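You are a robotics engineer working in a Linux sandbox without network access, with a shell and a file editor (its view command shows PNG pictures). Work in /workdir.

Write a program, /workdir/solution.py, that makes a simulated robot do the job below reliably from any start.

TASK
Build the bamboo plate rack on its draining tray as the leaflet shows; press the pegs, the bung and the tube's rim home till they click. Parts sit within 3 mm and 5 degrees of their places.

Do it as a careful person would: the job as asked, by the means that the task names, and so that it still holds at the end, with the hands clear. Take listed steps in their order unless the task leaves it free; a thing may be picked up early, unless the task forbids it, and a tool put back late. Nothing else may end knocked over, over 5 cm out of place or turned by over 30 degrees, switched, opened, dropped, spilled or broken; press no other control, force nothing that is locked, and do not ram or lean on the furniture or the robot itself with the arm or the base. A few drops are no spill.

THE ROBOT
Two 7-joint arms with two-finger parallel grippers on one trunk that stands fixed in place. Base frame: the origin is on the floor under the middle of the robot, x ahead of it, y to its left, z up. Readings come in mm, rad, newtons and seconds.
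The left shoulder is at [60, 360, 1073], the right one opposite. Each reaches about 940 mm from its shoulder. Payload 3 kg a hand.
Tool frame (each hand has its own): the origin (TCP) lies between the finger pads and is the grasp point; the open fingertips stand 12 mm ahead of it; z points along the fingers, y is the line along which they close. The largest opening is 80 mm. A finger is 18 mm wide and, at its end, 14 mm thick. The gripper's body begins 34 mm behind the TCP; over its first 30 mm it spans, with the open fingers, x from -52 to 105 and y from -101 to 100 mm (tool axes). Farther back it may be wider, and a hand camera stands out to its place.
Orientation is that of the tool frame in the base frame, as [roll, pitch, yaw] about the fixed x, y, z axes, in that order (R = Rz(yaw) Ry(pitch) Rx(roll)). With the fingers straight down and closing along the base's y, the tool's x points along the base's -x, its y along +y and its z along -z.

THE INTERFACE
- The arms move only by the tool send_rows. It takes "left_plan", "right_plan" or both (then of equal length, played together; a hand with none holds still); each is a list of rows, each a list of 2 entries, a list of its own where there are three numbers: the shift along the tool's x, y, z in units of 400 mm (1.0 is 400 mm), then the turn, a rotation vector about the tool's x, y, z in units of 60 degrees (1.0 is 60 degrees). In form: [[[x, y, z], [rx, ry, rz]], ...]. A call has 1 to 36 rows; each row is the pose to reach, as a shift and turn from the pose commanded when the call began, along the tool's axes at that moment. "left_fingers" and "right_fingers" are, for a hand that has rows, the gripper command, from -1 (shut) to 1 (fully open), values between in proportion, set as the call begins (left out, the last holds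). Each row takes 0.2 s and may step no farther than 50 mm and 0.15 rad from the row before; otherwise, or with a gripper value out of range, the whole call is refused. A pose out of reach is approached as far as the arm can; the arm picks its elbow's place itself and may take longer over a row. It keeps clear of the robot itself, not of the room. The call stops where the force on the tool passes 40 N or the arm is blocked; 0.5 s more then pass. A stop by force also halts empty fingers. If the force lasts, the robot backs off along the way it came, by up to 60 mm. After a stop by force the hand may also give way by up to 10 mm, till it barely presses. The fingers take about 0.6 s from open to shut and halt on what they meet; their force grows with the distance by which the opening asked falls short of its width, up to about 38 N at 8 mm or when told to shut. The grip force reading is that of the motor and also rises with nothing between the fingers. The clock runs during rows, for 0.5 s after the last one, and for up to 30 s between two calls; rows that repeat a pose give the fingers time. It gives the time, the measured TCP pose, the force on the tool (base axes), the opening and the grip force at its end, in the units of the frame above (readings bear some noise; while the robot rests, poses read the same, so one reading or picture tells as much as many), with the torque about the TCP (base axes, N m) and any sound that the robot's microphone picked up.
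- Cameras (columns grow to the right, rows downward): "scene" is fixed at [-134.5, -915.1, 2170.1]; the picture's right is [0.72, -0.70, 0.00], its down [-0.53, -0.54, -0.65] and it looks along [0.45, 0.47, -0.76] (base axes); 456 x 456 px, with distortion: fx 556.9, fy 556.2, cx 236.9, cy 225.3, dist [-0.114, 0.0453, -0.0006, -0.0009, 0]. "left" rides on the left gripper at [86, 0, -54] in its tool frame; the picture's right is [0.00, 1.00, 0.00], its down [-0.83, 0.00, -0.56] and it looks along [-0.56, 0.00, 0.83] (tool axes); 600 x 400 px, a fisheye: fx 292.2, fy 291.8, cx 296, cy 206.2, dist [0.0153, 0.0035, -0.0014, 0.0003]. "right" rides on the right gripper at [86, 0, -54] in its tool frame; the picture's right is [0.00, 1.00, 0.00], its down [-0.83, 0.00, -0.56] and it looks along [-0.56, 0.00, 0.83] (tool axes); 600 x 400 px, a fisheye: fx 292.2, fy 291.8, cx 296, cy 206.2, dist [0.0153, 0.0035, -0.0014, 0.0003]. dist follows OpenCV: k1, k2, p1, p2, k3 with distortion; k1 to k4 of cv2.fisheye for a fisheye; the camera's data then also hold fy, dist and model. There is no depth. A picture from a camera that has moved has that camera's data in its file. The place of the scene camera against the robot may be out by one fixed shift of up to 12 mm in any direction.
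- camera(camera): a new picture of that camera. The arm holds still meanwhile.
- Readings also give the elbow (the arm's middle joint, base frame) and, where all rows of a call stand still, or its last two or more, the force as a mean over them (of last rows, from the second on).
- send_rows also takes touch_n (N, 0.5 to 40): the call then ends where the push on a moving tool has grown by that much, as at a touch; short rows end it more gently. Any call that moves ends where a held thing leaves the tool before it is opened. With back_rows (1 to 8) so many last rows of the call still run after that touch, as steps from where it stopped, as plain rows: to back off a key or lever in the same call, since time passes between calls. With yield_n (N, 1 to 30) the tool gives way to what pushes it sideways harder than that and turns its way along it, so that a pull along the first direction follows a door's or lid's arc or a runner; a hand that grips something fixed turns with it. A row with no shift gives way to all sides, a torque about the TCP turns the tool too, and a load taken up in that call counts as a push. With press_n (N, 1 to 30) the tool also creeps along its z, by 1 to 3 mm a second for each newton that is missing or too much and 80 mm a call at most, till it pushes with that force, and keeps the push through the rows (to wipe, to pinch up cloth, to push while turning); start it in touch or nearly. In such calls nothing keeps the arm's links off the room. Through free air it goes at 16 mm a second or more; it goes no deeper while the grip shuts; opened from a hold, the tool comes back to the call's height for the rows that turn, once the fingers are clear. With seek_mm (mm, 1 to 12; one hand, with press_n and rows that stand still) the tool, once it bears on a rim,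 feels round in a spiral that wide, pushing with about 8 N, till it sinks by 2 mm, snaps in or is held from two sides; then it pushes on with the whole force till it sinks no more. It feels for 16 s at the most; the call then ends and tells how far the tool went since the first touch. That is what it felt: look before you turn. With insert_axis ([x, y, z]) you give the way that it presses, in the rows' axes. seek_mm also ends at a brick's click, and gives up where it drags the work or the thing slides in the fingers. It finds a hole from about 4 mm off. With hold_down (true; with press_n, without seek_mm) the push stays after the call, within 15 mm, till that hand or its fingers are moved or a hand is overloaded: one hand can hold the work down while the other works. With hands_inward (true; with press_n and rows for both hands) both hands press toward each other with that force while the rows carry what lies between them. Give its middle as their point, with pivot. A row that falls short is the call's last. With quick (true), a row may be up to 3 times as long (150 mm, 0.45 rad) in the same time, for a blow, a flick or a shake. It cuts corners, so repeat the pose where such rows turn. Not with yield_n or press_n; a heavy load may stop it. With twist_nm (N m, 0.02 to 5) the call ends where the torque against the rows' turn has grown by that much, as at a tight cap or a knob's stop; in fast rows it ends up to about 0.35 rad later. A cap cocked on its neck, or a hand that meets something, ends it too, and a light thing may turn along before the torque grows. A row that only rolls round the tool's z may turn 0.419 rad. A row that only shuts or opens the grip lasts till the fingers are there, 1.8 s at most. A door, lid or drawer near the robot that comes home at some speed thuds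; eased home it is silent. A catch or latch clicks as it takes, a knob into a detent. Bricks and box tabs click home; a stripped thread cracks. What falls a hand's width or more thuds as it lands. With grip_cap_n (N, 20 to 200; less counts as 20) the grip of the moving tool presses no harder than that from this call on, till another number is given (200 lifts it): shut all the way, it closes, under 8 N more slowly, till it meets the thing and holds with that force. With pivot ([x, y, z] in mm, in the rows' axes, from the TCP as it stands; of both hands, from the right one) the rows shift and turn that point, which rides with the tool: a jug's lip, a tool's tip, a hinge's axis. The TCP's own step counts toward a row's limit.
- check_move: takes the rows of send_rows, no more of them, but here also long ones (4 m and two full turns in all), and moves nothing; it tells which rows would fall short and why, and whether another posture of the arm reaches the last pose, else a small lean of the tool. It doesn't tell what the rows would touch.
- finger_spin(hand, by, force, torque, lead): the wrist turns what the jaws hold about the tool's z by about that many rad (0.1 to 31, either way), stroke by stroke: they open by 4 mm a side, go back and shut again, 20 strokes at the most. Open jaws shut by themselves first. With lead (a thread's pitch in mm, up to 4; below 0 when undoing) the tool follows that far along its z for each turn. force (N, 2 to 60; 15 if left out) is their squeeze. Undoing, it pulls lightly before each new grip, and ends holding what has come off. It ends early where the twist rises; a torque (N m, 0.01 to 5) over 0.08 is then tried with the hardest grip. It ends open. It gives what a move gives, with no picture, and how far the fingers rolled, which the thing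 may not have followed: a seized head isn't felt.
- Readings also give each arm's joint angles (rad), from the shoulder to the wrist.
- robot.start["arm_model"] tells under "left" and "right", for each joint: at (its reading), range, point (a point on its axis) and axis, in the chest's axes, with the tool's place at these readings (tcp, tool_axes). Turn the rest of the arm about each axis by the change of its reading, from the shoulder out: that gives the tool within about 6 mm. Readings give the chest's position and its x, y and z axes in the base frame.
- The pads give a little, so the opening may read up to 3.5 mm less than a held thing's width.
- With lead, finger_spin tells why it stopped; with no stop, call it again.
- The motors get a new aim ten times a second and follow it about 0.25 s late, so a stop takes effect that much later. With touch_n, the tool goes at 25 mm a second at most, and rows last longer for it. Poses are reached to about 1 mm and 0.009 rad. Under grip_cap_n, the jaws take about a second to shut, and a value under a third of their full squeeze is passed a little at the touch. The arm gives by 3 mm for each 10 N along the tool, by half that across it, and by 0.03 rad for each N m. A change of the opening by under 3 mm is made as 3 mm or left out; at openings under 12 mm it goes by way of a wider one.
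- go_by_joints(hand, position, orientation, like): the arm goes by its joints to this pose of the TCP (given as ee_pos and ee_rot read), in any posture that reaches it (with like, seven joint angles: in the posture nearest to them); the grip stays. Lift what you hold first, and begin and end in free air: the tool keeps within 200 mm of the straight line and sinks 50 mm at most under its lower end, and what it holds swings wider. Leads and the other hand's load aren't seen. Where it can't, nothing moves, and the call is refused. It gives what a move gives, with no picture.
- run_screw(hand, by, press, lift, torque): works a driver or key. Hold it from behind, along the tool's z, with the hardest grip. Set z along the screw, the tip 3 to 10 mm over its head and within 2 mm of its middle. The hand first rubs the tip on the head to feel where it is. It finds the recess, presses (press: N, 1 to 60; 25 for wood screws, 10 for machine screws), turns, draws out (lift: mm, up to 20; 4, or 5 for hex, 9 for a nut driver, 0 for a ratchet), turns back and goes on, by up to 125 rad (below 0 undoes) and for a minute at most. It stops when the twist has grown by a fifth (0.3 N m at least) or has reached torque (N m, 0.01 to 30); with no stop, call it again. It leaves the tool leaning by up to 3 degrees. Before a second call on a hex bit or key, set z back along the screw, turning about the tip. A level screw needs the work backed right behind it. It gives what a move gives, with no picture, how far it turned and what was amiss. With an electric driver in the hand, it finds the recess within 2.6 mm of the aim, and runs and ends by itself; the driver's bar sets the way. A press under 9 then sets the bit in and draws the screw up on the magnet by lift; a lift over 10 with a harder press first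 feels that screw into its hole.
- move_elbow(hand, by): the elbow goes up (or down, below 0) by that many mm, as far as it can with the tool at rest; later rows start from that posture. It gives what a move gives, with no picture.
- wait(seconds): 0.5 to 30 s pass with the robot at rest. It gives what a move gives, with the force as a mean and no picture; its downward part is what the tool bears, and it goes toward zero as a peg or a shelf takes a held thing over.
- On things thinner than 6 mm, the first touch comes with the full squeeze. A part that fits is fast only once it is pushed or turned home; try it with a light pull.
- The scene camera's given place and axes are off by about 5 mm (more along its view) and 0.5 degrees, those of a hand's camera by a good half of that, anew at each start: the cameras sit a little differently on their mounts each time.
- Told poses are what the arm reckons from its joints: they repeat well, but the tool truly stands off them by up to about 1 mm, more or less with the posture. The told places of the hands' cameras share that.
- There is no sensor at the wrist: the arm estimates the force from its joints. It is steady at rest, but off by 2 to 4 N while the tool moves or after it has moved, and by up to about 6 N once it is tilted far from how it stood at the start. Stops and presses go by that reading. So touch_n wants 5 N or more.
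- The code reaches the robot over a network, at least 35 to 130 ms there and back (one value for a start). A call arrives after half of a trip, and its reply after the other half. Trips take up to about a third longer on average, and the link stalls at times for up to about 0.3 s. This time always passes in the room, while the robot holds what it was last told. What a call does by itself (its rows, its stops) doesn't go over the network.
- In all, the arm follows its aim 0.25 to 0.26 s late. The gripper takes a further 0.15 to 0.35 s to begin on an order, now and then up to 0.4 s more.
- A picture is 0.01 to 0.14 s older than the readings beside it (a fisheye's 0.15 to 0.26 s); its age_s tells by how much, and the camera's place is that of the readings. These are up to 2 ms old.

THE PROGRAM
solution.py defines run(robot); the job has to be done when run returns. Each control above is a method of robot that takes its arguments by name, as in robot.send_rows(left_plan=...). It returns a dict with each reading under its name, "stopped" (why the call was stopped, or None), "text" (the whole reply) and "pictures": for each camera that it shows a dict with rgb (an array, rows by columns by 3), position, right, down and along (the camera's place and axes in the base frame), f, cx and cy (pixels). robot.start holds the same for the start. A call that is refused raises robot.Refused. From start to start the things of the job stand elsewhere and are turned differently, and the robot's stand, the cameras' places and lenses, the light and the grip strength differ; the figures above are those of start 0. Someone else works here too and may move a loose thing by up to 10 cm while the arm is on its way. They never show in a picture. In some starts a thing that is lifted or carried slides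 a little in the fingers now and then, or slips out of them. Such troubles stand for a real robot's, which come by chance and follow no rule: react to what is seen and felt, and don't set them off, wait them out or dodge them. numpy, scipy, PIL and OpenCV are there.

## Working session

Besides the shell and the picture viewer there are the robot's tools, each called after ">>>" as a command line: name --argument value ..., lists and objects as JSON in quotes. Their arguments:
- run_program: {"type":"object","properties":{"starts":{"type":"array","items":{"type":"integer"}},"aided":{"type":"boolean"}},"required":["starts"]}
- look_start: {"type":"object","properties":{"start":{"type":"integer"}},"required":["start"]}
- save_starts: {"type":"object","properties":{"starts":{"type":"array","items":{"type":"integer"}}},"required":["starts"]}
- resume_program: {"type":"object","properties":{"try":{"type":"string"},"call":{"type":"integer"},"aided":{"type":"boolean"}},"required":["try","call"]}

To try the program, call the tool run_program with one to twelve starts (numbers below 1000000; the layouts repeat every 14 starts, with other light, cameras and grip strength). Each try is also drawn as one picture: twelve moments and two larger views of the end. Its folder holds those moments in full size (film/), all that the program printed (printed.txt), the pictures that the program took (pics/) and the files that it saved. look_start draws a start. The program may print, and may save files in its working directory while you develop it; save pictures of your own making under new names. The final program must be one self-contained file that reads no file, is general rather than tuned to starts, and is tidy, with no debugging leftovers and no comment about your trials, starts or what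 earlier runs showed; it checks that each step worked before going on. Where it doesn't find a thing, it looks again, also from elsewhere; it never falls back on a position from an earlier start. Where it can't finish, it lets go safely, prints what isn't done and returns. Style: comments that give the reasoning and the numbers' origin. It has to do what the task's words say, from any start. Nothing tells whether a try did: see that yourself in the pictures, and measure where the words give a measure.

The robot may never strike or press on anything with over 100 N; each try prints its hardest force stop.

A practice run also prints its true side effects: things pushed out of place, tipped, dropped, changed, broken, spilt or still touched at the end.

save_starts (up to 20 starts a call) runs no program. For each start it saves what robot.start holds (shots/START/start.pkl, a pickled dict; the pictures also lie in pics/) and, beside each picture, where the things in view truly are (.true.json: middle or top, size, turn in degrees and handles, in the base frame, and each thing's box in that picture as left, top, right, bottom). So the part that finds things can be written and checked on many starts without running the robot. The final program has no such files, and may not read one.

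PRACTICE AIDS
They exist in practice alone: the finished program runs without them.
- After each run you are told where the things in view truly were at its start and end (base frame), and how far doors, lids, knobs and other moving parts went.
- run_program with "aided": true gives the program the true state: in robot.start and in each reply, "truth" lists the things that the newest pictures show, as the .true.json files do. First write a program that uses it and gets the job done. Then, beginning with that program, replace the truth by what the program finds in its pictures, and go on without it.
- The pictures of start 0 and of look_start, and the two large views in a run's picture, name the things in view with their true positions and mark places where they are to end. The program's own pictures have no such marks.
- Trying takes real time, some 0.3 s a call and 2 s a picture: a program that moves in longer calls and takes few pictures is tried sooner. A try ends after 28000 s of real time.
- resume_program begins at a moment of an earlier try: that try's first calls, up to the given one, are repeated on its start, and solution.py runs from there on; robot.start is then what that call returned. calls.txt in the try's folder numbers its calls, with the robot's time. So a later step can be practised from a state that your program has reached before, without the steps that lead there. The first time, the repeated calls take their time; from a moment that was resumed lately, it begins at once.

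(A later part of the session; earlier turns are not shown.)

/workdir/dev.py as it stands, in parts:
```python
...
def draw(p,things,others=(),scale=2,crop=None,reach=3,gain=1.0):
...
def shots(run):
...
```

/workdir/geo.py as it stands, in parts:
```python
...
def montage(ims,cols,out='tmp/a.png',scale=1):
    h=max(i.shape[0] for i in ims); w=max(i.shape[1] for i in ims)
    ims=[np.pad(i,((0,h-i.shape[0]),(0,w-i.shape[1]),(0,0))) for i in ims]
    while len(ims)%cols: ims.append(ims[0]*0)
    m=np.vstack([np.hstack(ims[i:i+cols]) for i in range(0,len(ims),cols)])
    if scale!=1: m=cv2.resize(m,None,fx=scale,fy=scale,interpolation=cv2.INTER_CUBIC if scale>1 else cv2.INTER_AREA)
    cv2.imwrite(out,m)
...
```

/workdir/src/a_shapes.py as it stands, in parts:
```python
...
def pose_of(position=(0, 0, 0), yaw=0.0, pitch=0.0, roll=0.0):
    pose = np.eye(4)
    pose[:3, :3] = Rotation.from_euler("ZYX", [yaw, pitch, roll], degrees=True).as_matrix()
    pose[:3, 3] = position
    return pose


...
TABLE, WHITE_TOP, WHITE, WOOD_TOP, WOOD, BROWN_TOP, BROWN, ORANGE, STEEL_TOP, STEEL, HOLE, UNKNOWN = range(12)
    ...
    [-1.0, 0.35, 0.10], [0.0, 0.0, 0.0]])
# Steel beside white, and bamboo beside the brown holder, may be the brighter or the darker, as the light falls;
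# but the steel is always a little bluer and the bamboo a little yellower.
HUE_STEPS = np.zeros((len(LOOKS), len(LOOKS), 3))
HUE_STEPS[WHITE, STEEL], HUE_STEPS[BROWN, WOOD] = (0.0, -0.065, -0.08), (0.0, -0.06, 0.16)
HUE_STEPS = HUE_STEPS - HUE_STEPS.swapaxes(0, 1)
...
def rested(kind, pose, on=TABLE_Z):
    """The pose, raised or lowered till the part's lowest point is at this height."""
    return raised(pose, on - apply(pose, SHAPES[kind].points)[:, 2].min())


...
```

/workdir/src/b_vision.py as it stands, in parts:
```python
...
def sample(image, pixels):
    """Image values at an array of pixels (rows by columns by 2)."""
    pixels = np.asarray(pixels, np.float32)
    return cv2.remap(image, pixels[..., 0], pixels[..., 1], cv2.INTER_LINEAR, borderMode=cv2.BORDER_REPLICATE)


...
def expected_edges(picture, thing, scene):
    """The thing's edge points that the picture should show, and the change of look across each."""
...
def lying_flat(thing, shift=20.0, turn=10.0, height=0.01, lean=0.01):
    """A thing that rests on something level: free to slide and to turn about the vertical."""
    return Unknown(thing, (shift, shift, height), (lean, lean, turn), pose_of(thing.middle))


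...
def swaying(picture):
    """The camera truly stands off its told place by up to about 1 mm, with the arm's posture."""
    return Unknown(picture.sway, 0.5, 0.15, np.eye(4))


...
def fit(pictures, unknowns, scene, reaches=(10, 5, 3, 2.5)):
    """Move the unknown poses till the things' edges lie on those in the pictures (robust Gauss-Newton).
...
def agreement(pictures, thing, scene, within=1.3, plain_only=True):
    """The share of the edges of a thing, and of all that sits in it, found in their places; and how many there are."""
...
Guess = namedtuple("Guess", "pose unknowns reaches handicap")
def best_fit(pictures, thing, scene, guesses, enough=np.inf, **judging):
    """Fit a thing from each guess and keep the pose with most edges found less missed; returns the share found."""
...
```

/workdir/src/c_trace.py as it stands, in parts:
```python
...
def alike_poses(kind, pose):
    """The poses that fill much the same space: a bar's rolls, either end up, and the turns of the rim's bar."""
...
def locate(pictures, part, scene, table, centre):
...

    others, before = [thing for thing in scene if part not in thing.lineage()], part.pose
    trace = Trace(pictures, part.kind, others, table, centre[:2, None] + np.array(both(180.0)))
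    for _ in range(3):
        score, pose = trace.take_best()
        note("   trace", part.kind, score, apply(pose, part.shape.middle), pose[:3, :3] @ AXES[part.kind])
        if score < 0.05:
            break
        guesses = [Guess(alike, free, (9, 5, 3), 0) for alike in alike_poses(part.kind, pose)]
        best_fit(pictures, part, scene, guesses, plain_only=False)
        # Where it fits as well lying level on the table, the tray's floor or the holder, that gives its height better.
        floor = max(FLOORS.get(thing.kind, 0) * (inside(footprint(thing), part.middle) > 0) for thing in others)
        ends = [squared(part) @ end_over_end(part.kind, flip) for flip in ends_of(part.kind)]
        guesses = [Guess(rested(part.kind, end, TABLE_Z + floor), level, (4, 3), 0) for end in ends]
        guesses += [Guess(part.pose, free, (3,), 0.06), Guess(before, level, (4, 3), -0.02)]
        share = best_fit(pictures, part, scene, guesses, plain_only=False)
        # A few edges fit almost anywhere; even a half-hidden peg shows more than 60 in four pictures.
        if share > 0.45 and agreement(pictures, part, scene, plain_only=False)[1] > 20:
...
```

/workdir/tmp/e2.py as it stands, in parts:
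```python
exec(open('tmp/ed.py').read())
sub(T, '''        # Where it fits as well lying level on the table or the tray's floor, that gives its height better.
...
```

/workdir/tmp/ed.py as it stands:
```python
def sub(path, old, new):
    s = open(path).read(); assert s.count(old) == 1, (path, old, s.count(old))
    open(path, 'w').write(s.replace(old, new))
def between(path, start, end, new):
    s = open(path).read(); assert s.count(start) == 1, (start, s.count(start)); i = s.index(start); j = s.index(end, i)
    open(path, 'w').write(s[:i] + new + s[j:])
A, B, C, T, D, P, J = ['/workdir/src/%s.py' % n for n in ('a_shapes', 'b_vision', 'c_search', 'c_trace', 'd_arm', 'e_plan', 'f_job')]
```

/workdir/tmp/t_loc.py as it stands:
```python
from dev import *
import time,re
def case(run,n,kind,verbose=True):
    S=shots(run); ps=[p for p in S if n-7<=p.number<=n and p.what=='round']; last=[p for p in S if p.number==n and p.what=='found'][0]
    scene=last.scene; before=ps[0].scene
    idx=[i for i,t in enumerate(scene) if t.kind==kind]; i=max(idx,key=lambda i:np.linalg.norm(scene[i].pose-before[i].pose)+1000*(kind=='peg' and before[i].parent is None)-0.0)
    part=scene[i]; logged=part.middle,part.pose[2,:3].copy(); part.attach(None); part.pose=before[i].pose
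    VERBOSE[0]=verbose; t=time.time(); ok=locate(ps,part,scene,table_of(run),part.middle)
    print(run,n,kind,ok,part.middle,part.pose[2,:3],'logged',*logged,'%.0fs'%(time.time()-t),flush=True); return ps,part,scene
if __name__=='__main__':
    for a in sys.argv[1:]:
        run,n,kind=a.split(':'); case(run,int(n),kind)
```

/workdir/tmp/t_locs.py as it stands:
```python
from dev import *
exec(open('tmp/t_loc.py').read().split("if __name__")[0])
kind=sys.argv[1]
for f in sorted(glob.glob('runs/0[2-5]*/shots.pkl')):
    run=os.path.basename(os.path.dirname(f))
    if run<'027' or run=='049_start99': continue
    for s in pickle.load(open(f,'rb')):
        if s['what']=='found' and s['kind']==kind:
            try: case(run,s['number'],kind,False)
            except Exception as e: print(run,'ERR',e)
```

View /workdir/tmp/a.png

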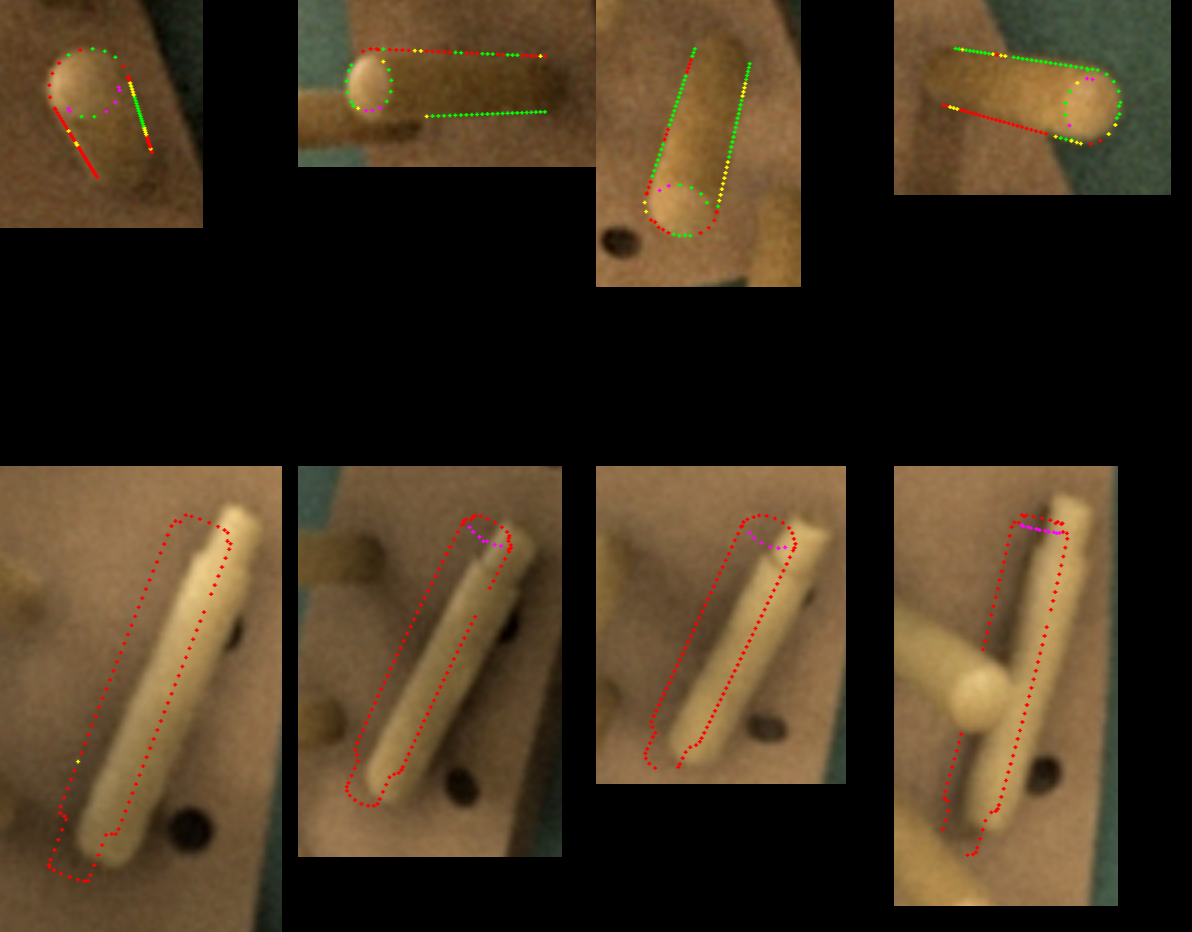

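```bash
cd /workdir && cat > tmp/e3.py <<'EOF'
exec(open('tmp/ed.py').read())
sub(T, '''        guesses = [Guess(alike, free, (9, 5, 3), 0) for alike in alike_poses(part.kind, pose)]
''', '''        # A peg's shadow is as wide as the peg, and can draw the trace that far aside.
        searches = [(9, 5, 3)] + [(18, 9, 5, 3)] * (part.kind == "peg")
        guesses = [Guess(alike, free, reaches, 0) for alike in alike_poses(part.kind, pose) for reaches in searches]
''')
EOF
python3 tmp/e3.py && ./py tmp/t_loc.py 056_start2:496:peg 056_start2:496:peg 056_start2:496:peg 056_start4:250:peg; ./py tmp/t_locs.py peg | cut -c1-170
```

```text
< truncated: earlier output is in /tmp/bash_jobs.1000/5eea8ad82b9c/stdout >
.    0.   -0.09] logged [ 755.44 -122.95  753.63] [ 1.    0.   -0.09] 1s
052_start120 352 peg True [ 755.47 -122.91  753.63] [ 1.    0.   -0.09] logged [ 755.47 -122.91  753.63] [ 1.    0.   -0.09] 1s
052_start125 268 peg True [721.45 305.81 746.42] [ 1.  0. -0.] logged [721.44 305.83 746.42] [-1. -0. -0.] 1s
052_start125 293 peg True [740.57 321.36 779.25] [-0. -0.  1.] logged [740.57 321.36 779.25] [-0. -0.  1.] 1s
052_start126 232 peg True [ 772.02 -377.98  781.39] [-0.51 -0.14  0.85] logged [ 767.17 -383.64  783.68] [-0.44  0.02  0.9 ] 1s
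052_start126 249 peg True [ 776.57 -498.75  746.42] [-1.  0. -0.] logged [ 776.56 -498.75  746.42] [-1.  0. -0.] 1s
052_start126 262 peg True [ 818.91 -465.25  746.42] [1. 0. 0.] logged [ 818.9  -465.27  746.42] [-1. -0.  0.] 1s
052_start126 287 peg True [658.56 162.14 746.42] [-1. -0.  0.] logged [658.56 162.14 746.42] [-1. -0.  0.] 1s
052_start126 309 peg True [660.8  161.39 779.25] [-0. -0.  1.] logged [660.8  161.39 779.25] [-0. -0.  1.] 1s
053_start120 324 peg True [ 756.14 -123.63  753.63] [ 1.    0.   -0.09] logged [ 756.14 -123.63  753.63] [ 1.    0.   -0.09] 1s
053_start120 339 peg True [ 757.23 -124.67  753.63] [ 1.    0.   -0.09] logged [ 757.23 -124.67  753.63] [ 1.    0.   -0.09] 1s
053_start120 363 peg True [779.5  362.73 746.42] [ 1.  0. -0.] logged [779.5  362.73 746.42] [ 1.  0. -0.] 1s
054_start120 381 peg True [779.37 359.47 746.42] [ 1.  0. -0.] logged [779.37 359.47 746.42] [ 1.  0. -0.] 1s
054_start120 399 peg True [766.24 358.94 746.42] [ 1. -0.  0.] logged [766.24 358.97 746.42] [1. 0. 0.] 1s
054_start120 417 peg True [746.03 358.91 746.42] [-1.  0. -0.] logged [746.02 358.89 746.42] [-1.  0. -0.] 1s
054_start120 435 peg True [738.59 346.58 746.43] [-1.   -0.01 -0.  ] logged [738.6  346.7  746.42] [-1.  0. -0.] 1s
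054_start120 454 peg True [752.79 314.79 746.42] [1. 0. 0.] logged [752.79 314.77 746.44] [-1.   -0.02  0.  ] 1s
054_start120 477 peg True [749.05 315.1  746.44] [-1.   -0.02  0.  ] logged [749.05 315.1  746.44] [-1.   -0.02  0.  ] 1s
054_start120 500 peg True [749.82 314.64 746.44] [-1.   -0.02  0.  ] logged [749.82 314.64 746.44] [-1.   -0.02  0.  ] 1s
054_start120 523 peg True [750.47 314.34 746.44] [-1.   -0.02 -0.  ] logged [750.47 314.34 746.44] [-1.   -0.02 -0.  ] 1s
054_start120 546 peg True [680.68 319.58 746.43] [-1.   -0.01 -0.  ] logged [680.69 319.64 746.43] [-1.    0.01 -0.  ] 1s
054_start120 569 peg True [674.02 320.21 746.47] [ 1.   -0.05 -0.  ] logged [674.   320.18 746.43] [-1.    0.01 -0.  ] 1s
055_start120 380 peg True [780.37 336.05 746.44] [ 1.   -0.02 -0.  ] logged [780.37 336.05 746.44] [ 1.   -0.02 -0.  ] 1s
055_start120 397 peg True [755.   335.57 746.42] [ 1. -0. -0.] logged [755.   335.55 746.42] [-1. -0. -0.] 1s
055_start120 414 peg True [759.33 340.09 746.43] [ 1.   -0.01 -0.  ] logged [759.33 340.03 746.42] [-1. -0. -0.] 1s
055_start120 431 peg True [737.74 340.64 746.42] [ 1. -0. -0.] logged [737.74 340.67 746.42] [ 1.  0. -0.] 1s
055_start120 448 peg True [721.2  334.75 746.42] [-1.    0.01 -0.  ] logged [721.2  334.73 746.42] [-1. -0. -0.] 1s
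055_start120 463 peg True [728.53 330.51 746.43] [-1.   -0.01 -0.  ] logged [728.53 330.51 746.44] [ 1.    0.02 -0.  ] 1s
055_start120 478 peg True [749.01 331.64 746.45] [-1.   -0.04 -0.  ] logged [749.02 331.71 746.43] [-1.    0.01 -0.  ] 1s
055_start120 494 peg True [749.38 336.2  746.43] [-1.   -0.01 -0.  ] logged [749.37 336.19 746.44] [ 1.    0.02 -0.  ] 1s
055_start120 510 peg True [745.52 327.58 746.43] [-1.   -0.01 -0.  ] logged [745.49 327.6  746.42] [-1.  0. -0.] 1s
055_start120 527 peg True [744.78 318.51 746.46] [-1.   -0.05  0.  ] logged [744.79 318.47 746.42] [-1. -0.  0.] 1s
055_start120 540 peg True [756.42 318.19 746.43] [-1.    0.01 -0.  ] logged [756.43 318.23 746.42] [-1.  0. -0.] 1s
055_start120 553 peg True [755.12 318.08 746.42] [-1.  0. -0.] logged [755.12 318.08 746.42] [-1.  0. -0.] 1s
056_start1 370 peg True [ 750.37 -130.53  765.93] [-0.87 -0.06  0.49] lo
Still running in the background as job /tmp/bash_jobs.1000/5eea8ad82b9c (pid 16609).
```

```bash
cd /workdir && kill -- -$(cat /tmp/bash_jobs.1000/5eea8ad82b9c/pid); head -30 /tmp/bash_jobs.1000/5eea8ad82b9c/stdout | cut -c1-170; grep -c . /tmp/bash_jobs.1000/5eea8ad82b9c/stdout; python3 - <<'EOF'
import re,numpy as np
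for l in open('/tmp/bash_jobs.1000/5eea8ad82b9c/stdout'):
    m=re.findall(r'\[([^\]]*)\]',l)
    if 'logged' in l and len(m)==4:
        a=[np.array(x.split(),float) for x in m]
        if np.linalg.norm(a[0]-a[2])>1.5 or 'False' in l: print(l.strip())
    elif 'ERR' in l: print(l.strip())
EOF
```

```text
   trace peg 0.79 [ 805.19 -294.44  759.54] [-0.97  0.25 -0.01]
   fits peg ((0.33 144.73) (0.31 157.47) (0.26 144.53) (0.26 147.84))
   fits peg ((0.26 177.23) (0.24 179.39) (0.34 140.29) (0.06 106.04))
   trace peg 0.65 [ 627.58 -370.77  832.49] [0.37 0.28 0.88]
   fits peg ((0.16 9.79) (0.16 9.79) (0.00 0.00) (0.00 0.00))
   fits peg ((0.00 0.41) (0.19 7.71) (0.00 0.00) (0.06 106.04))
   trace peg 0.62 [ 801.99 -286.5   775.13] [-0.98  0.19  0.  ]
   fits peg ((0.17 176.32) (0.23 173.73) (0.17 173.31) (0.32 179.84))
   fits peg ((0.31 179.98) (0.28 181.49) (0.33 177.88) (0.06 106.04))
056_start2 496 peg False [ 752.98 -273.88  779.25] [-0. -0.  1.] logged [ 752.98 -273.88  779.25] [-0. -0.  1.] 3s
   trace peg 0.78 [ 797.7  -292.18  759.11] [ 0.94 -0.34  0.03]
   fits peg ((0.30 162.71) (0.29 164.93) (0.28 151.43) (0.27 147.36))
   fits peg ((0.32 179.91) (0.27 180.42) (0.27 165.40) (0.06 106.04))
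   trace peg 0.65 [ 628.38 -370.98  830.82] [0.4  0.32 0.86]
   fits peg ((0.11 9.46) (0.11 9.46) (1.00 0.19) (1.00 0.19))
   fits peg ((0.00 0.50) (0.19 7.80) (0.00 0.00) (0.06 106.04))
   trace peg 0.64 [ 801.46 -289.15  775.38] [ 0.97 -0.24  0.02]
   fits peg ((0.18 177.00) (0.32 179.82) (0.18 178.18) (0.24 173.86))
   fits peg ((0.31 180.17) (0.26 180.75) (0.33 178.25) (0.06 106.04))
056_start2 496 peg False [ 752.98 -273.88  779.25] [-0. -0.  1.] logged [ 752.98 -273.88  779.25] [-0. -0.  1.] 3s
   trace peg 0.78 [ 804.89 -295.11  759.6 ] [ 0.97 -0.22  0.  ]
   fits peg ((0.30 174.03) (0.30 160.43) (0.25 172.26) (0.26 137.53))
   fits peg ((0.32 179.33) (0.26 178.23) (0.33 141.59) (0.06 106.04))
   trace peg 0.65 [ 628.44 -369.77  834.18] [0.37 0.3  0.88]
   fits peg ((0.22 7.46) (0.22 7.46) (0.00 0.00) (0.00 0.00))
   fits peg ((0.00 0.00) (0.21 7.64) (0.00 0.00) (0.06 106.04))
   trace peg 0.62 [ 797.78 -287.56  776.58] [-0.95  0.3  -0.13]
   fits peg ((0.18 172.26) (0.26 181.22) (0.15 175.84) (0.21 176.00))
   fits peg ((0.29 181.03) (0.26 178.66) (0.30 177.66) (0.06 106.04))
056_start2 496 peg False [ 752.98 -273.88  779.25] [-0. -0.  1.] logged [ 752.98 -273.88  779.25] [-0. -0.  1.] 3s
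180
056_start2 496 peg False [ 752.98 -273.88  779.25] [-0. -0.  1.] logged [ 752.98 -273.88  779.25] [-0. -0.  1.] 3s
056_start2 496 peg False [ 752.98 -273.88  779.25] [-0. -0.  1.] logged [ 752.98 -273.88  779.25] [-0. -0.  1.] 3s
056_start2 496 peg False [ 752.98 -273.88  779.25] [-0. -0.  1.] logged [ 752.98 -273.88  779.25] [-0. -0.  1.] 3s
056_start4 250 peg True [ 840.71 -335.06  782.1 ] [ 0.01 -0.01  1.  ] logged [ 834.95 -317.05  779.26] [ 0. -0.  1.] 2s
030_start17 492 peg True [ 801.96 -269.07  746.42] [-1.  0. -0.] logged [ 801.44 -268.74  749.92] [ 1. -0. -0.] 1s
032_start22 343 peg False [860.   360.   779.25] [-0.  0.  1.] logged [860.   360.   779.25] [-0.  0.  1.] 3s
032_start22 369 peg False [860.   360.   779.25] [-0.  0.  1.] logged [860.   360.   779.25] [-0.  0.  1.] 3s
032_start22 378 peg False [860.   360.   779.25] [-0.  0.  1.] logged [860.   360.   779.25] [-0.  0.  1.] 2s
032_start22 404 peg False [860.   360.   779.25] [-0.  0.  1.] logged [860.   360.   779.25] [-0.  0.  1.] 3s
032_start22 413 peg False [860.   360.   779.25] [-0.  0.  1.] logged [860.   360.   779.25] [-0.  0.  1.] 3s
032_start22 439 peg False [860.   360.   779.25] [-0.  0.  1.] logged [860.   360.   779.25] [-0.  0.  1.] 3s
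032_start22 448 peg False [860.   360.   779.25] [-0.  0.  1.] logged [860.   360.   779.25] [-0.  0.  1.] 3s
032_start22 474 peg False [860.   360.   779.25] [-0.  0.  1.] logged [860.   360.   779.25] [-0.  0.  1.] 3s
032_start22 483 peg False [860.   360.   779.25] [-0.  0.  1.] logged [860.   360.   779.25] [-0.  0.  1.] 3s
032_start22 509 peg False [860.   360.   779.25] [-0.  0.  1.] logged [860.   360.   779.25] [-0.  0.  1.] 3s
032_start22 518 peg False [860.   360.   779.25] [-0.  0.  1.] logged [860.   360.   779.25] [-0.  0.  1.] 3s
032_start22 545 peg False [860.   360.   779.25] [-0.  0.  1.] logged [860.   360.   779.25] [-0.  0.  1.] 2s
032_start22 557 peg False [860.   360.   779.25] [-0.  0.  1.] logged [860.   360.   779.25] [-0.  0.  1.] 3s
032_start22 583 peg False [860.   360.   779.25] [-0.  0.  1.] logged [860.   360.   779.25] [-0.  0.  1.] 3s
032_start22 592 peg False [860.   360.   779.25] [-0.  0.  1.] logged [860.   360.   779.25] [-0.  0.  1.] 3s
032_start22 618 peg False [860.   360.   779.25] [-0.  0.  1.] logged [860.   360.   779.25] [-0.  0.  1.] 3s
032_start22 627 peg False [860.   360.   779.25] [-0.  0.  1.] logged [860.   360.   779.25] [-0.  0.  1.] 3s
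032_start22 653 peg False [860.   360.   779.25] [-0.  0.  1.] logged [860.   360.   779.25] [-0.  0.  1.] 3s
032_start22 662 peg False [860.   360.   779.25] [-0.  0.  1.] logged [860.   360.   779.25] [-0.  0.  1.] 3s
032_start22 688 peg False [860.   360.   779.25] [-0.  0.  1.] logged [860.   360.   779.25] [-0.  0.  1.] 3s
032_start22 697 peg False [860.   360.   779.25] [-0.  0.  1.] logged [860.   360.   779.25] [-0.  0.  1.] 2s
032_start22 723 peg False [860.   360.   779.25] [-0.  0.  1.] logged [860.   360.   779.25] [-0.  0.  1.] 3s
032_start22 732 peg False [860.   360.   779.25] [-0.  0.  1.] logged [860.   360.   779.25] [-0.  0.  1.] 3s
032_start22 759 peg False [860.   360.   779.25] [-0.  0.  1.] logged [860.   360.   779.25] [-0.  0.  1.] 3s
045_start67 309 peg False [660.   200.   779.25] [0. 0. 1.] logged [660.   200.   779.25] [0. 0. 1.] 3s
045_start67 335 peg False [660.   200.   779.25] [0. 0. 1.] logged [660.   200.   779.25] [0. 0. 1.] 3s
045_start67 344 peg False [660.   200.   779.25] [0. 0. 1.] logged [660.   200.   779.25] [0. 0. 1.] 3s
045_start67 367 peg False [660.   200.   779.25] [0. 0. 1.] logged [660.   200.   779.25] [0. 0. 1.] 3s
045_start67 379 peg False [660.   200.   779.25] [0. 0. 1.] logged [660.   200.   779.25] [0. 0. 1.] 3s
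045_start67 405 peg False [660.   200.   779.25] [0. 0. 1.] logged [660.   200.   779.25] [0. 0. 1.] 3s
045_start67 414 peg False [660.   200.   779.25] [0. 0. 1.] logged [660.   200.   779.25] [0. 0. 1.] 3s
045_start67 440 peg False [660.   200.   779.25] [0. 0. 1.] logged [660.   200.   779.25] [0. 0. 1.] 3s
045_start67 449 peg False [660.   200.   779.25] [0. 0. 1.] logged [660.   200.   779.25] [0. 0. 1.] 3s
045_start67 475 peg False [660.   200.   779.25] [0. 0. 1.] logged [660.   200.   779.25] [0. 0. 1.] 3s
045_start67 484 peg False [660.   200.   779.25] [0. 0. 1.] logged [660.   200.   779.25] [0. 0. 1.] 3s
045_start67 510 peg False [660.   200.   779.25] [0. 0. 1.] logged [660.   200.   779.25] [0. 0. 1.] 3s
051_start109 406 peg True [732.39 165.95 788.15] [0. 0. 1.] logged [700.   160.   779.25] [-0.  0.  1.] 3s
051_start109 432 peg False [700.   160.   779.25] [-0.  0.  1.] logged [700.   160.   779.25] [-0.  0.  1.] 3s
051_start109 441 peg False [700.   160.   779.25] [-0.  0.  1.] logged [700.   160.   779.25] [-0.  0.  1.] 3s
051_start109 467 peg True [732.93 164.26 788.15] [-0.05  0.02  1.  ] logged [700.   160.   779.25] [-0.  0.  1.] 2s
051_start109 476 peg False [700.   160.   779.25] [-0.  0.  1.] logged [700.   160.   779.25] [-0.  0.  1.] 3s
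051_start109 502 peg False [700.   160.   779.25] [-0.  0.  1.] logged [700.   160.   779.25] [-0.  0.  1.] 2s
051_start109 511 peg False [700.   160.   779.25] [-0.  0.  1.] logged [700.   160.   779.25] [-0.  0.  1.] 2s
051_start109 534 peg False [700.   160.   779.25] [-0.  0.  1.] logged [700.   160.   779.25] [-0.  0.  1.] 2s
051_start109 546 peg False [700.   160.   779.25] [-0.  0.  1.] logged [700.   160.   779.25] [-0.  0.  1.] 2s
051_start109 569 peg False [700.   160.   779.25] [-0.  0.  1.] logged [700.   160.   779.25] [-0.  0.  1.] 2s
051_start109 581 peg False [700.   160.   779.25] [-0.  0.  1.] logged [732.18 165.71 788.07] [0.01 0.01 1.  ] 2s
051_start115 204 peg False [ 637.96 -202.41  779.26] [-0.  0.  1.] logged [ 637.96 -202.41  779.26] [-0.  0.  1.] 2s
051_start115 230 peg False [ 637.96 -202.41  779.26] [-0.  0.  1.] logged [ 876.28 -440.79  829.22] [ 0.31  0.   -0.95] 3s
051_start115 243 peg False [ 876.28 -440.79  829.22] [ 0.31  0.   -0.95] logged [ 874.53 -439.68  829.22] [ 0.31  0.   -0.95] 2s
051_start115 260 peg False [ 872.6  -438.08  829.22] [ 0.31  0.   -0.95] logged [ 872.86 -438.82  829.22] [ 0.31  0.   -0.95] 2s
051_start115 277 peg False [ 872.6  -438.52  829.22] [ 0.31  0.   -0.95] logged [ 872.95 -438.53  829.22] [ 0.31  0.   -0.95] 2s
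051_start115 294 peg False [ 873.01 -438.58  829.22] [ 0.31  0.   -0.95] logged [ 873.01 -438.58  829.22] [ 0.31  0.   -0.95] 2s
051_start115 320 peg False [ 873.01 -438.58  829.22] [ 0.31  0.   -0.95] logged [ 873.01 -438.58  829.22] [ 0.31  0.   -0.95] 2s
051_start115 329 peg False [ 873.01 -438.58  829.22] [ 0.31  0.   -0.95] logged [ 872.9  -438.55  829.22] [ 0.31  0.   -0.95] 2s
052_start126 232 peg True [ 772.02 -377.98  781.39] [-0.51 -0.14  0.85] logged [ 767.17 -383.64  783.68] [-0.44  0.02  0.9 ] 1s
```

```bash
cd /workdir && cat > tmp/t_x.py <<'EOF'
from dev import *
exec(open('tmp/t_loc.py').read().split("if __name__")[0])
ps,part,scene=case('056_start2',496,'peg',False)
old=HUE_STEPS.copy()
HUE_STEPS[BROWN,WOOD]=(0.3,-0.06,0.1); HUE_STEPS[WOOD,BROWN]=-HUE_STEPS[BROWN,WOOD]
part.pose=rested('peg',pose_of((806,-300,760),yaw=165.5+180,pitch=90)@pose_of(-part.shape.middle),755)
fit(ps,[lying_flat(part,4,8)]+[swaying(p) for p in ps],scene,(12,9,5,3))
print(part.middle,agreement(ps,part,scene,plain_only=False))
ims=[draw(p,[part],scene,scale=4,crop=50,gain=1.4) for p in ps]
def steps(ps,part,scene):
  for p in ps:
    e=expected_edges(p,part,scene); m=np.abs(np.abs(e['change'][:,1])-0.06)<1e-6
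    sg=np.sign(e['change'][m,2])[:,None]; n=e['normals'][m]*sg; q=e['pixels'][m]
    d=sample(p.looks,[q+1.75*n])[0]-sample(p.looks,[q-1.75*n])[0]
    main=np.linalg.svd(n)[2][0]
    for s in (1,-1):
        k=(n@main)*s>0.8
        if k.any(): print('  ',k.sum(),d[k].mean(0),d[k].std(0))
steps(ps,part,scene)
HUE_STEPS[:]=old
ps,part,scene=case('056_start4',250,'peg',False)
steps(ps,part,scene)
montage(ims,4)
EOF
./py tmp/t_x.py
```

```text
056_start2 496 peg False [ 752.98 -273.88  779.25] [-0. -0.  1.] logged [ 752.98 -273.88  779.25] [-0. -0.  1.] 3s
[ 802.05 -287.41  761.42] (np.float64(0.8309083242971816), np.float64(180.30795060116515))
   39 [ 0.48 -0.07 -0.04] [0.07 0.01 0.02]
   33 [ 0.34 -0.04  0.03] [0.16 0.02 0.06]
   35 [ 0.6  -0.08 -0.07] [0.25 0.03 0.08]
   40 [ 0.45 -0.06 -0.02] [0.14 0.02 0.03]
   39 [ 0.28 -0.04  0.05] [0.08 0.01 0.02]
   41 [ 0.42 -0.05  0.03] [0.11 0.01 0.03]
   30 [ 0.39 -0.05  0.02] [0.17 0.02 0.05]
   34 [ 0.28 -0.04  0.05] [0.08 0.01 0.02]
056_start4 250 peg True [ 840.72 -335.08  782.17] [0.01 0.01 1.  ] logged [ 834.95 -317.05  779.26] [ 0. -0.  1.] 2s
   35 [ 0.07 -0.03  0.1 ] [0.05 0.02 0.04]
   35 [ 0.17 -0.02  0.05] [0.21 0.03 0.06]
   24 [-0.32  0.05  0.28] [0.09 0.02 0.05]
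   35 [-0.01 -0.01  0.13] [0.12 0.02 0.06]
   35 [-0.19  0.02  0.2 ] [0.1  0.02 0.05]
   35 [ 0.21 -0.02  0.09] [0.12 0.03 0.04]
   26 [ 0.07 -0.01  0.14] [0.07 0.02 0.05]
   13 [-0.1   0.04  0.22] [0.06 0.03 0.02]
```

View /workdir/tmp/a.png

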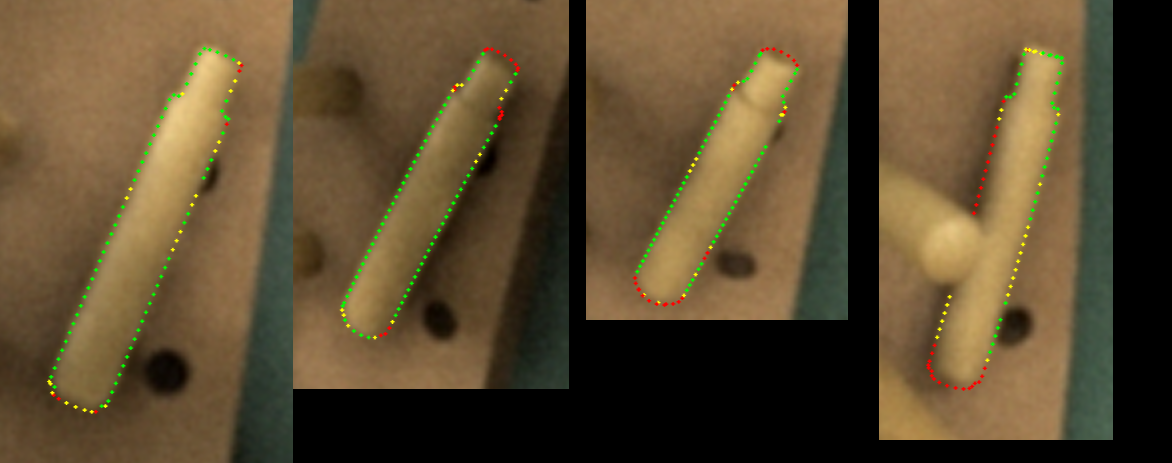

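```bash
cd /workdir && cat > tmp/e4.py <<'EOF'
exec(open('tmp/ed.py').read())
sub(A, '''# Steel beside white, and bamboo beside the brown holder, may be the brighter or the darker, as the light falls;
# but the steel is always a little bluer and the bamboo a little yellower.
''', '''# Steel beside white, and bamboo beside the brown holder, may be the brighter or the darker, as the light falls.
# These are the steps that remain in any light: the steel is a little bluer, the bamboo yellower for its brightness.
''')
sub(A, "(0.0, -0.06, 0.16)", "(0.07, -0.01, 0.11)")
EOF
python3 tmp/e4.py && ./py tmp/t_loc.py 056_start2:496:peg 056_start2:496:peg 056_start2:496:peg 056_start4:250:peg  052_start126:232:peg
```

```text
   trace peg 0.79 [ 805.19 -294.44  759.54] [-0.97  0.25 -0.01]
   fits peg ((0.83 176.25) (0.83 176.23) (0.67 176.17) (0.68 175.13))
   fits peg ((0.83 179.36) (0.70 178.65) (0.82 177.55) (0.06 106.46))
   votes ()
056_start2 496 peg True [ 801.13 -286.93  761.43] [-1.   -0.01 -0.  ] logged [ 752.98 -273.88  779.25] [-0. -0.  1.] 1s
   trace peg 0.79 [ 808.08 -294.81  759.77] [-0.97  0.24  0.02]
   fits peg ((0.67 170.46) (0.67 176.26) (0.83 177.15) (0.83 175.10))
   fits peg ((0.83 178.88) (0.69 179.52) (0.83 176.98) (0.06 106.46))
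   votes ()
056_start2 496 peg True [ 801.12 -286.93  761.43] [ 1.    0.01 -0.  ] logged [ 752.98 -273.88  779.25] [-0. -0.  1.] 1s
   trace peg 0.77 [ 803.08 -293.02  759.59] [-0.97  0.25 -0.  ]
   fits peg ((0.83 177.15) (0.83 176.33) (0.67 175.32) (0.67 174.79))
   fits peg ((0.83 179.88) (0.70 178.65) (0.82 177.05) (0.06 106.46))
   votes ()
056_start2 496 peg True [ 801.11 -286.92  761.43] [-1.   -0.02 -0.  ] logged [ 752.98 -273.88  779.25] [-0. -0.  1.] 1s
   trace peg 0.79 [ 894.67 -228.79  836.74] [-0.41 -0.3   0.86]
   fits peg ((0.22 7.56) (0.22 7.56) (0.87 0.64) (0.87 0.64))
   fits peg ((0.08 2.49) (0.18 9.23) (0.00 0.08) (0.16 120.54))
   trace peg 0.59 [ 843.51 -339.92  790.67] [-0.21  0.12  0.97]
   fits peg ((0.59 116.60) (0.80 125.32) (0.56 96.30) (0.69 96.46))
   fits peg ((0.48 129.69) (0.60 125.81) (0.83 106.47) (0.16 120.54))
   votes ()
056_start4 250 peg True [ 840.79 -335.3   782.06] [ 0. -0.  1.] logged [ 834.95 -317.05  779.26] [ 0. -0.  1.] 2s
   trace peg 0.48 [ 768.4  -382.65  778.  ] [-0.31  0.07  0.95]
   fits peg ((0.74 104.00) (0.75 103.49) (0.68 85.67) (0.69 89.29))
   fits peg ((0.14 135.21) (0.15 118.80) (0.75 104.80) (0.04 91.56))
   votes ()
052_start126 232 peg True [ 771.45 -378.04  782.22] [-0.49 -0.2   0.85] logged [ 767.17 -383.64  783.68] [-0.44  0.02  0.9 ] 1s
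```

```bash
cd /workdir && cat > tmp/t_x.py <<'EOF'
from dev import *
new=HUE_STEPS.copy(); res=[]
for run in ['052_start118','052_start119','052_start121','052_start122','052_start123','052_start124','052_start125','052_start126','056_start1','056_start3','051_start110','051_start112','051_start113','051_start114']:
    try: S=shots(run)
    except Exception as e: print(run,e); continue
    row=[]
    for p in S:
        if p.what=='refit' and p.kind=='holder':
            h=[t for t in p.scene if t.kind=='holder'][0]; before=h.pose; out=[]
            for mode in (0,1):
                HUE_STEPS[:]=new
                if not mode: HUE_STEPS[BROWN,WOOD]=HUE_STEPS[WOOD,BROWN]=0
                h.pose=before@pose_of((1.5,-1,0),0.5)
                sh=best_fit([p],h,p.scene,[Guess(h.pose,lambda:[lying_flat(h,1.5,.7)],(9,5,3),0)],within=2.0)
                out+=[sh,np.linalg.norm((h.pose-before)[:3,3])]
            row.append(out)
    row=np.array(row); print(run,len(row),'share old min/mean',row[:,0].min().round(2),row[:,0].mean().round(2),'new',row[:,2].min().round(2),row[:,2].mean().round(2),'moved max',row[:,1].max().round(2),row[:,3].max().round(2),flush=True)
EOF
./py tmp/t_x.py
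```

```text
   fits holder ((1.00 292.33))
   fits holder ((0.95 533.14))
   fits holder ((0.93 76.51))
   fits holder ((0.85 180.23))
   fits holder ((0.83 170.36))
   fits holder ((0.80 316.73))
   fits holder ((1.00 270.84))
   fits holder ((0.96 459.62))
   fits holder ((1.00 295.94))
   fits holder ((0.95 450.20))
   fits holder ((0.97 370.35))
   fits holder ((0.96 465.05))
   fits holder ((0.97 318.16))
   fits holder ((0.93 423.24))
   fits holder ((1.00 340.01))
   fits holder ((0.98 427.34))
   fits holder ((0.91 255.68))
   fits holder ((0.91 324.28))
   fits holder ((0.99 171.82))
   fits holder ((0.97 208.98))
052_start118 10 share old min/mean 0.83 0.96 new 0.8 0.93 moved max 0.34 0.42
   fits holder ((0.99 223.75))
   fits holder ((0.97 444.75))
   fits holder ((0.99 115.40))
   fits holder ((0.91 207.10))
   fits holder ((0.94 165.06))
   fits holder ((0.85 302.29))
   fits holder ((0.97 263.13))
   fits holder ((0.91 418.03))
   fits holder ((1.00 340.20))
   fits holder ((0.98 489.99))
   fits holder ((1.00 146.96))
   fits holder ((0.97 238.73))
   fits holder ((1.00 331.13))
   fits holder ((0.95 509.35))
   fits holder ((0.99 295.56))
   fits holder ((0.95 442.63))
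   fits holder ((1.00 244.24))
   fits holder ((0.98 322.20))
   fits holder ((0.92 127.70))
   fits holder ((0.90 167.03))
052_start119 10 share old min/mean 0.92 0.98 new 0.85 0.94 moved max 0.17 0.15
   fits holder ((0.98 183.29))
   fits holder ((0.93 354.63))
   fits holder ((0.99 380.51))
   fits holder ((0.96 618.54))
   fits holder ((1.00 351.24))
   fits holder ((0.99 529.40))
   fits holder ((0.96 308.15))
   fits holder ((0.94 440.47))
   fits holder ((0.99 266.69))
   fits holder ((0.98 342.20))
   fits holder ((0.97 274.12))
   fits holder ((0.95 370.96))
   fits holder ((0.94 410.85))
   fits holder ((0.94 500.65))
   fits holder ((0.98 456.00))
   fits holder ((0.97 526.18))
   fits holder ((0.96 442.62))
   fits holder ((0.95 489.54))
   fits holder ((0.99 431.14))
   fits holder ((0.99 452.74))
052_start121 10 share old min/mean 0.94 0.98 new 0.93 0.96 moved max 0.07 0.06
   fits holder ((0.92 99.83))
   fits holder ((0.93 233.27))
   fits holder ((0.89 144.15))
   fits holder ((0.88 296.50))
   fits holder ((0.93 181.58))
   fits holder ((0.90 363.30))
   fits holder ((0.97 226.37))
   fits holder ((0.91 431.37))
   fits holder ((0.95 245.85))
   fits holder ((0.92 412.91))
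   fits holder ((0.96 237.32))
   fits holder ((0.95 372.05))
   fits holder ((0.93 295.20))
   fits holder ((0.91 434.73))
   fits holder ((1.00 323.25))
   fits holder ((0.97 473.17))
   fits holder ((0.99 153.73))
   fits holder ((0.96 228.43))
   fits holder ((0.92 292.47))
   fits holder ((0.94 410.12))
   fits holder ((1.00 342.01))
   fits holder ((0.98 430.52))
   fits holder ((1.00 415.91))
   fits holder ((0.99 458.85))
052_start122 12 share old min/mean 0.89 0.96 new 0.88 0.94 moved max 0.52 0.81
   fits holder ((0.98 236.32))
   fits holder ((0.94 453.27))
   fits holder ((0.98 297.71))
   fits holder ((0.95 555.06))
   fits holder ((0.97 337.67))
   fits holder ((0.95 534.73))
   fits holder ((0.96 313.47))
   fits holder ((0.92 446.99))
   fits holder ((0.96 287.90))
   fits holder ((0.90 370.97))
   fits holder ((0.99 410.87))
   fits holder ((0.97 502.25))
   fits holder ((0.93 359.10))
   fits holder ((0.93 450.28))
   fits holder ((0.98 338.01))
   fits holder ((0.96 406.38))
   fits holder ((1.00 340.42))
   fits holder ((0.99 386.57))
   fits holder ((0.99 273.82))
   fits holder ((0.99 294.19))
052_start123 10 share old min/mean 0.93 0.97 new 0.9 0.95 moved max 0.05 0.06
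   fits holder ((0.98 171.84))
   fits holder ((0.90 356.36))
   fits holder ((0.92 262.59))
   fits holder ((0.90 474.21))
   fits holder ((0.94 194.09))
   fits holder ((0.89 366.20))
   fits holder ((0.96 146.35))
   fits holder ((0.86 292.58))
   fits holder ((0.98 117.06))
   fits holder ((0.92 224.92))
   fits holder ((0.99 273.40))
   fits holder ((0.97 370.66))
   fits holder ((0.99 148.81))
   fits holder ((0.97 218.16))
   fits holder ((0.94 253.05))
   fits holder ((0.94 324.77))
   fits holder ((1.00 318.98))
   fits holder ((0.97 413.98))
   fits holder ((0.99 308.25))
   fits holder ((0.98 365.45))
052_start124 10 share old min/mean 0.92 0.97 new 0.86 0.93 moved max 0.16 0.22
   fits holder ((0.96 247.22))
   fits holder ((0.94 464.29))
   fits holder ((0.87 112.87))
   fits holder ((0.79 213.63))
   fits holder ((0.92 168.47))
   fits holder ((0.79 312.94))
   fits holder ((0.99 247.95))
   fits holder ((0.88 391.47))
   fits holder ((0.91 286.65))
   fits holder ((0.88 417.47))
   fits holder ((1.00 332.44))
   fits holder ((0.95 504.57))
   fits holder ((1.00 257.32))
   fits holder ((0.97 375.68))
   fits holder ((1.00 326.54))
   fits holder ((0.98 432.90))
   fits holder ((1.00 395.18))
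   fits holder ((0.98 467.20))
   fits holder ((0.98 177.84))
   fits holder ((0.96 221.75))
052_start125 10 share old min/mean 0.87 0.96 new 0.79 0.91 moved max 0.24 0.25
   fits holder ((0.92 250.55))
   fits holder ((0.90 465.04))
   fits holder ((0.94 261.16))
   fits holder ((0.90 475.77))
   fits holder ((0.86 214.16))
   fits holder ((0.89 387.88))
   fits holder ((0.96 332.50))
   fits holder ((0.93 548.00))
   fits holder ((0.79 198.16))
   fits holder ((0.75 279.24))
   fits holder ((0.85 196.54))
   fits holder ((0.77 274.38))
   fits holder ((0.94 308.51))
   fits holder ((0.86 474.25))
   fits holder ((0.96 354.01))
   fits holder ((0.89 481.90))
   fits holder ((0.99 321.64))
   fits holder ((0.88 423.60))
   fits holder ((0.99 403.30))
   fits holder ((0.92 479.78))
   fits holder ((0.97 346.15))
   fits holder ((0.94 390.49))
   fits holder ((0.98 299.49))
   fits holder ((0.98 318.07))
052_start126 12 share old min/mean 0.79 0.93 new 0.75 0.88 moved max 0.44 0.48
   fits holder ((0.91 229.09))
   fits holder ((0.91 453.19))
   fits holder ((0.93 273.07))
   fits holder ((0.91 485.05))
   fits holder ((0.99 281.05))
   fits holder ((0.95 495.84))
   fits holder ((0.92 303.30))
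   fits holder ((0.91 469.58))
   fits holder ((0.97 164.03))
   fits holder ((0.93 246.66))
   fits holder ((1.00 181.16))
   fits holder ((0.95 276.87))
   fits holder ((0.97 134.37))
   fits holder ((0.89 196.54))
   fits holder ((0.98 313.54))
   fits holder ((0.96 368.86))
   fits holder ((1.00 318.29))
   fits holder ((0.98 373.32))
   fits holder ((0.95 406.33))
   fits holder ((0.95 479.64))
   fits holder ((0.98 454.60))
   fits holder ((0.97 514.95))
   fits holder ((1.00 282.97))
   fits holder ((0.97 311.97))
   fits holder ((1.00 391.36))
   fits holder ((1.00 435.41))
056_start1 13 share old min/mean 0.91 0.97 new 0.89 0.94 moved max 0.35 0.34
   fits holder ((0.93 242.37))
   fits holder ((0.92 463.29))
   fits holder ((0.97 266.70))
   fits holder ((0.92 489.83))
   fits holder ((0.99 295.21))
   fits holder ((0.96 492.03))
   fits holder ((0.99 340.24))
   fits holder ((0.96 501.75))
   fits holder ((0.95 365.04))
   fits holder ((0.95 504.36))
   fits holder ((1.00 192.27))
   fits holder ((0.94 278.87))
   fits holder ((0.99 392.17))
   fits holder ((0.97 472.10))
   fits holder ((0.96 308.06))
   fits holder ((0.94 343.93))
   fits holder ((0.95 446.86))
   fits holder ((0.95 514.54))
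   fits holder ((0.96 294.85))
   fits holder ((0.95 318.80))
   fits holder ((0.98 288.62))
   fits holder ((0.97 314.10))
   fits holder ((0.98 520.00))
   fits holder ((0.97 564.54))
   fits holder ((1.00 471.35))
   fits holder ((0.99 490.56))
056_start3 13 share old min/mean 0.93 0.97 new 0.92 0.95 moved max 0.71 0.71
   fits holder ((0.93 176.54))
   fits holder ((0.90 366.15))
   fits holder ((0.89 258.48))
   fits holder ((0.87 470.22))
   fits holder ((0.85 198.39))
   fits holder ((0.85 366.50))
   fits holder ((0.81 151.81))
   fits holder ((0.77 298.99))
   fits holder ((0.97 112.47))
   fits holder ((0.87 220.74))
   fits holder ((0.95 270.83))
   fits holder ((0.94 365.15))
   fits holder ((0.99 155.48))
   fits holder ((0.96 228.38))
   fits holder ((0.92 219.68))
   fits holder ((0.92 292.08))
   fits holder ((0.99 312.00))
   fits holder ((0.96 410.13))
   fits holder ((0.99 299.67))
   fits holder ((0.96 358.48))
051_start110 10 share old min/mean 0.81 0.93 new 0.77 0.9 moved max 0.23 0.29
   fits holder ((0.93 241.34))
   fits holder ((0.90 449.54))
   fits holder ((0.97 260.00))
   fits holder ((0.93 480.24))
   fits holder ((0.94 221.29))
   fits holder ((0.90 395.38))
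   fits holder ((0.95 164.36))
   fits holder ((0.86 313.55))
   fits holder ((0.98 248.43))
   fits holder ((0.95 445.68))
   fits holder ((1.00 345.71))
   fits holder ((0.97 503.77))
   fits holder ((1.00 300.88))
   fits holder ((0.97 389.05))
   fits holder ((0.99 380.85))
   fits holder ((0.95 475.01))
   fits holder ((0.99 388.95))
   fits holder ((0.97 442.30))
   fits holder ((0.99 293.45))
   fits holder ((0.98 311.72))
051_start112 10 share old min/mean 0.93 0.97 new 0.86 0.94 moved max 0.11 0.16
   fits holder ((0.93 222.82))
   fits holder ((0.88 441.92))
   fits holder ((0.95 264.08))
   fits holder ((0.87 482.11))
   fits holder ((1.00 273.61))
   fits holder ((0.93 494.08))
   fits holder ((0.99 257.15))
   fits holder ((0.89 424.51))
   fits holder ((0.99 168.02))
   fits holder ((0.94 250.76))
   fits holder ((1.00 181.86))
   fits holder ((0.96 277.43))
   fits holder ((0.99 149.43))
   fits holder ((0.95 206.83))
   fits holder ((0.96 374.07))
   fits holder ((0.97 452.37))
   fits holder ((0.93 457.81))
   fits holder ((0.94 521.13))
   fits holder ((1.00 388.73))
   fits holder ((0.99 435.41))
051_start113 10 share old min/mean 0.93 0.97 new 0.87 0.93 moved max 0.09 0.07
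   fits holder ((0.95 235.04))
   fits holder ((0.92 462.02))
   fits holder ((0.90 278.46))
   fits holder ((0.92 496.33))
   fits holder ((0.89 218.89))
   fits holder ((0.88 393.93))
   fits holder ((0.95 175.53))
   fits holder ((0.89 319.92))
   fits holder ((0.68 123.54))
   fits holder ((0.73 199.94))
   fits holder ((1.00 355.30))
   fits holder ((0.97 466.68))
   fits holder ((1.00 323.53))
   fits holder ((0.94 512.01))
   fits holder ((1.00 320.52))
   fits holder ((0.96 421.37))
   fits holder ((0.92 252.89))
   fits holder ((0.91 325.67))
   fits holder ((0.82 130.71))
   fits holder ((0.81 166.63))
051_start114 10 share old min/mean 0.68 0.91 new 0.73 0.89 moved max 0.23 0.21
```

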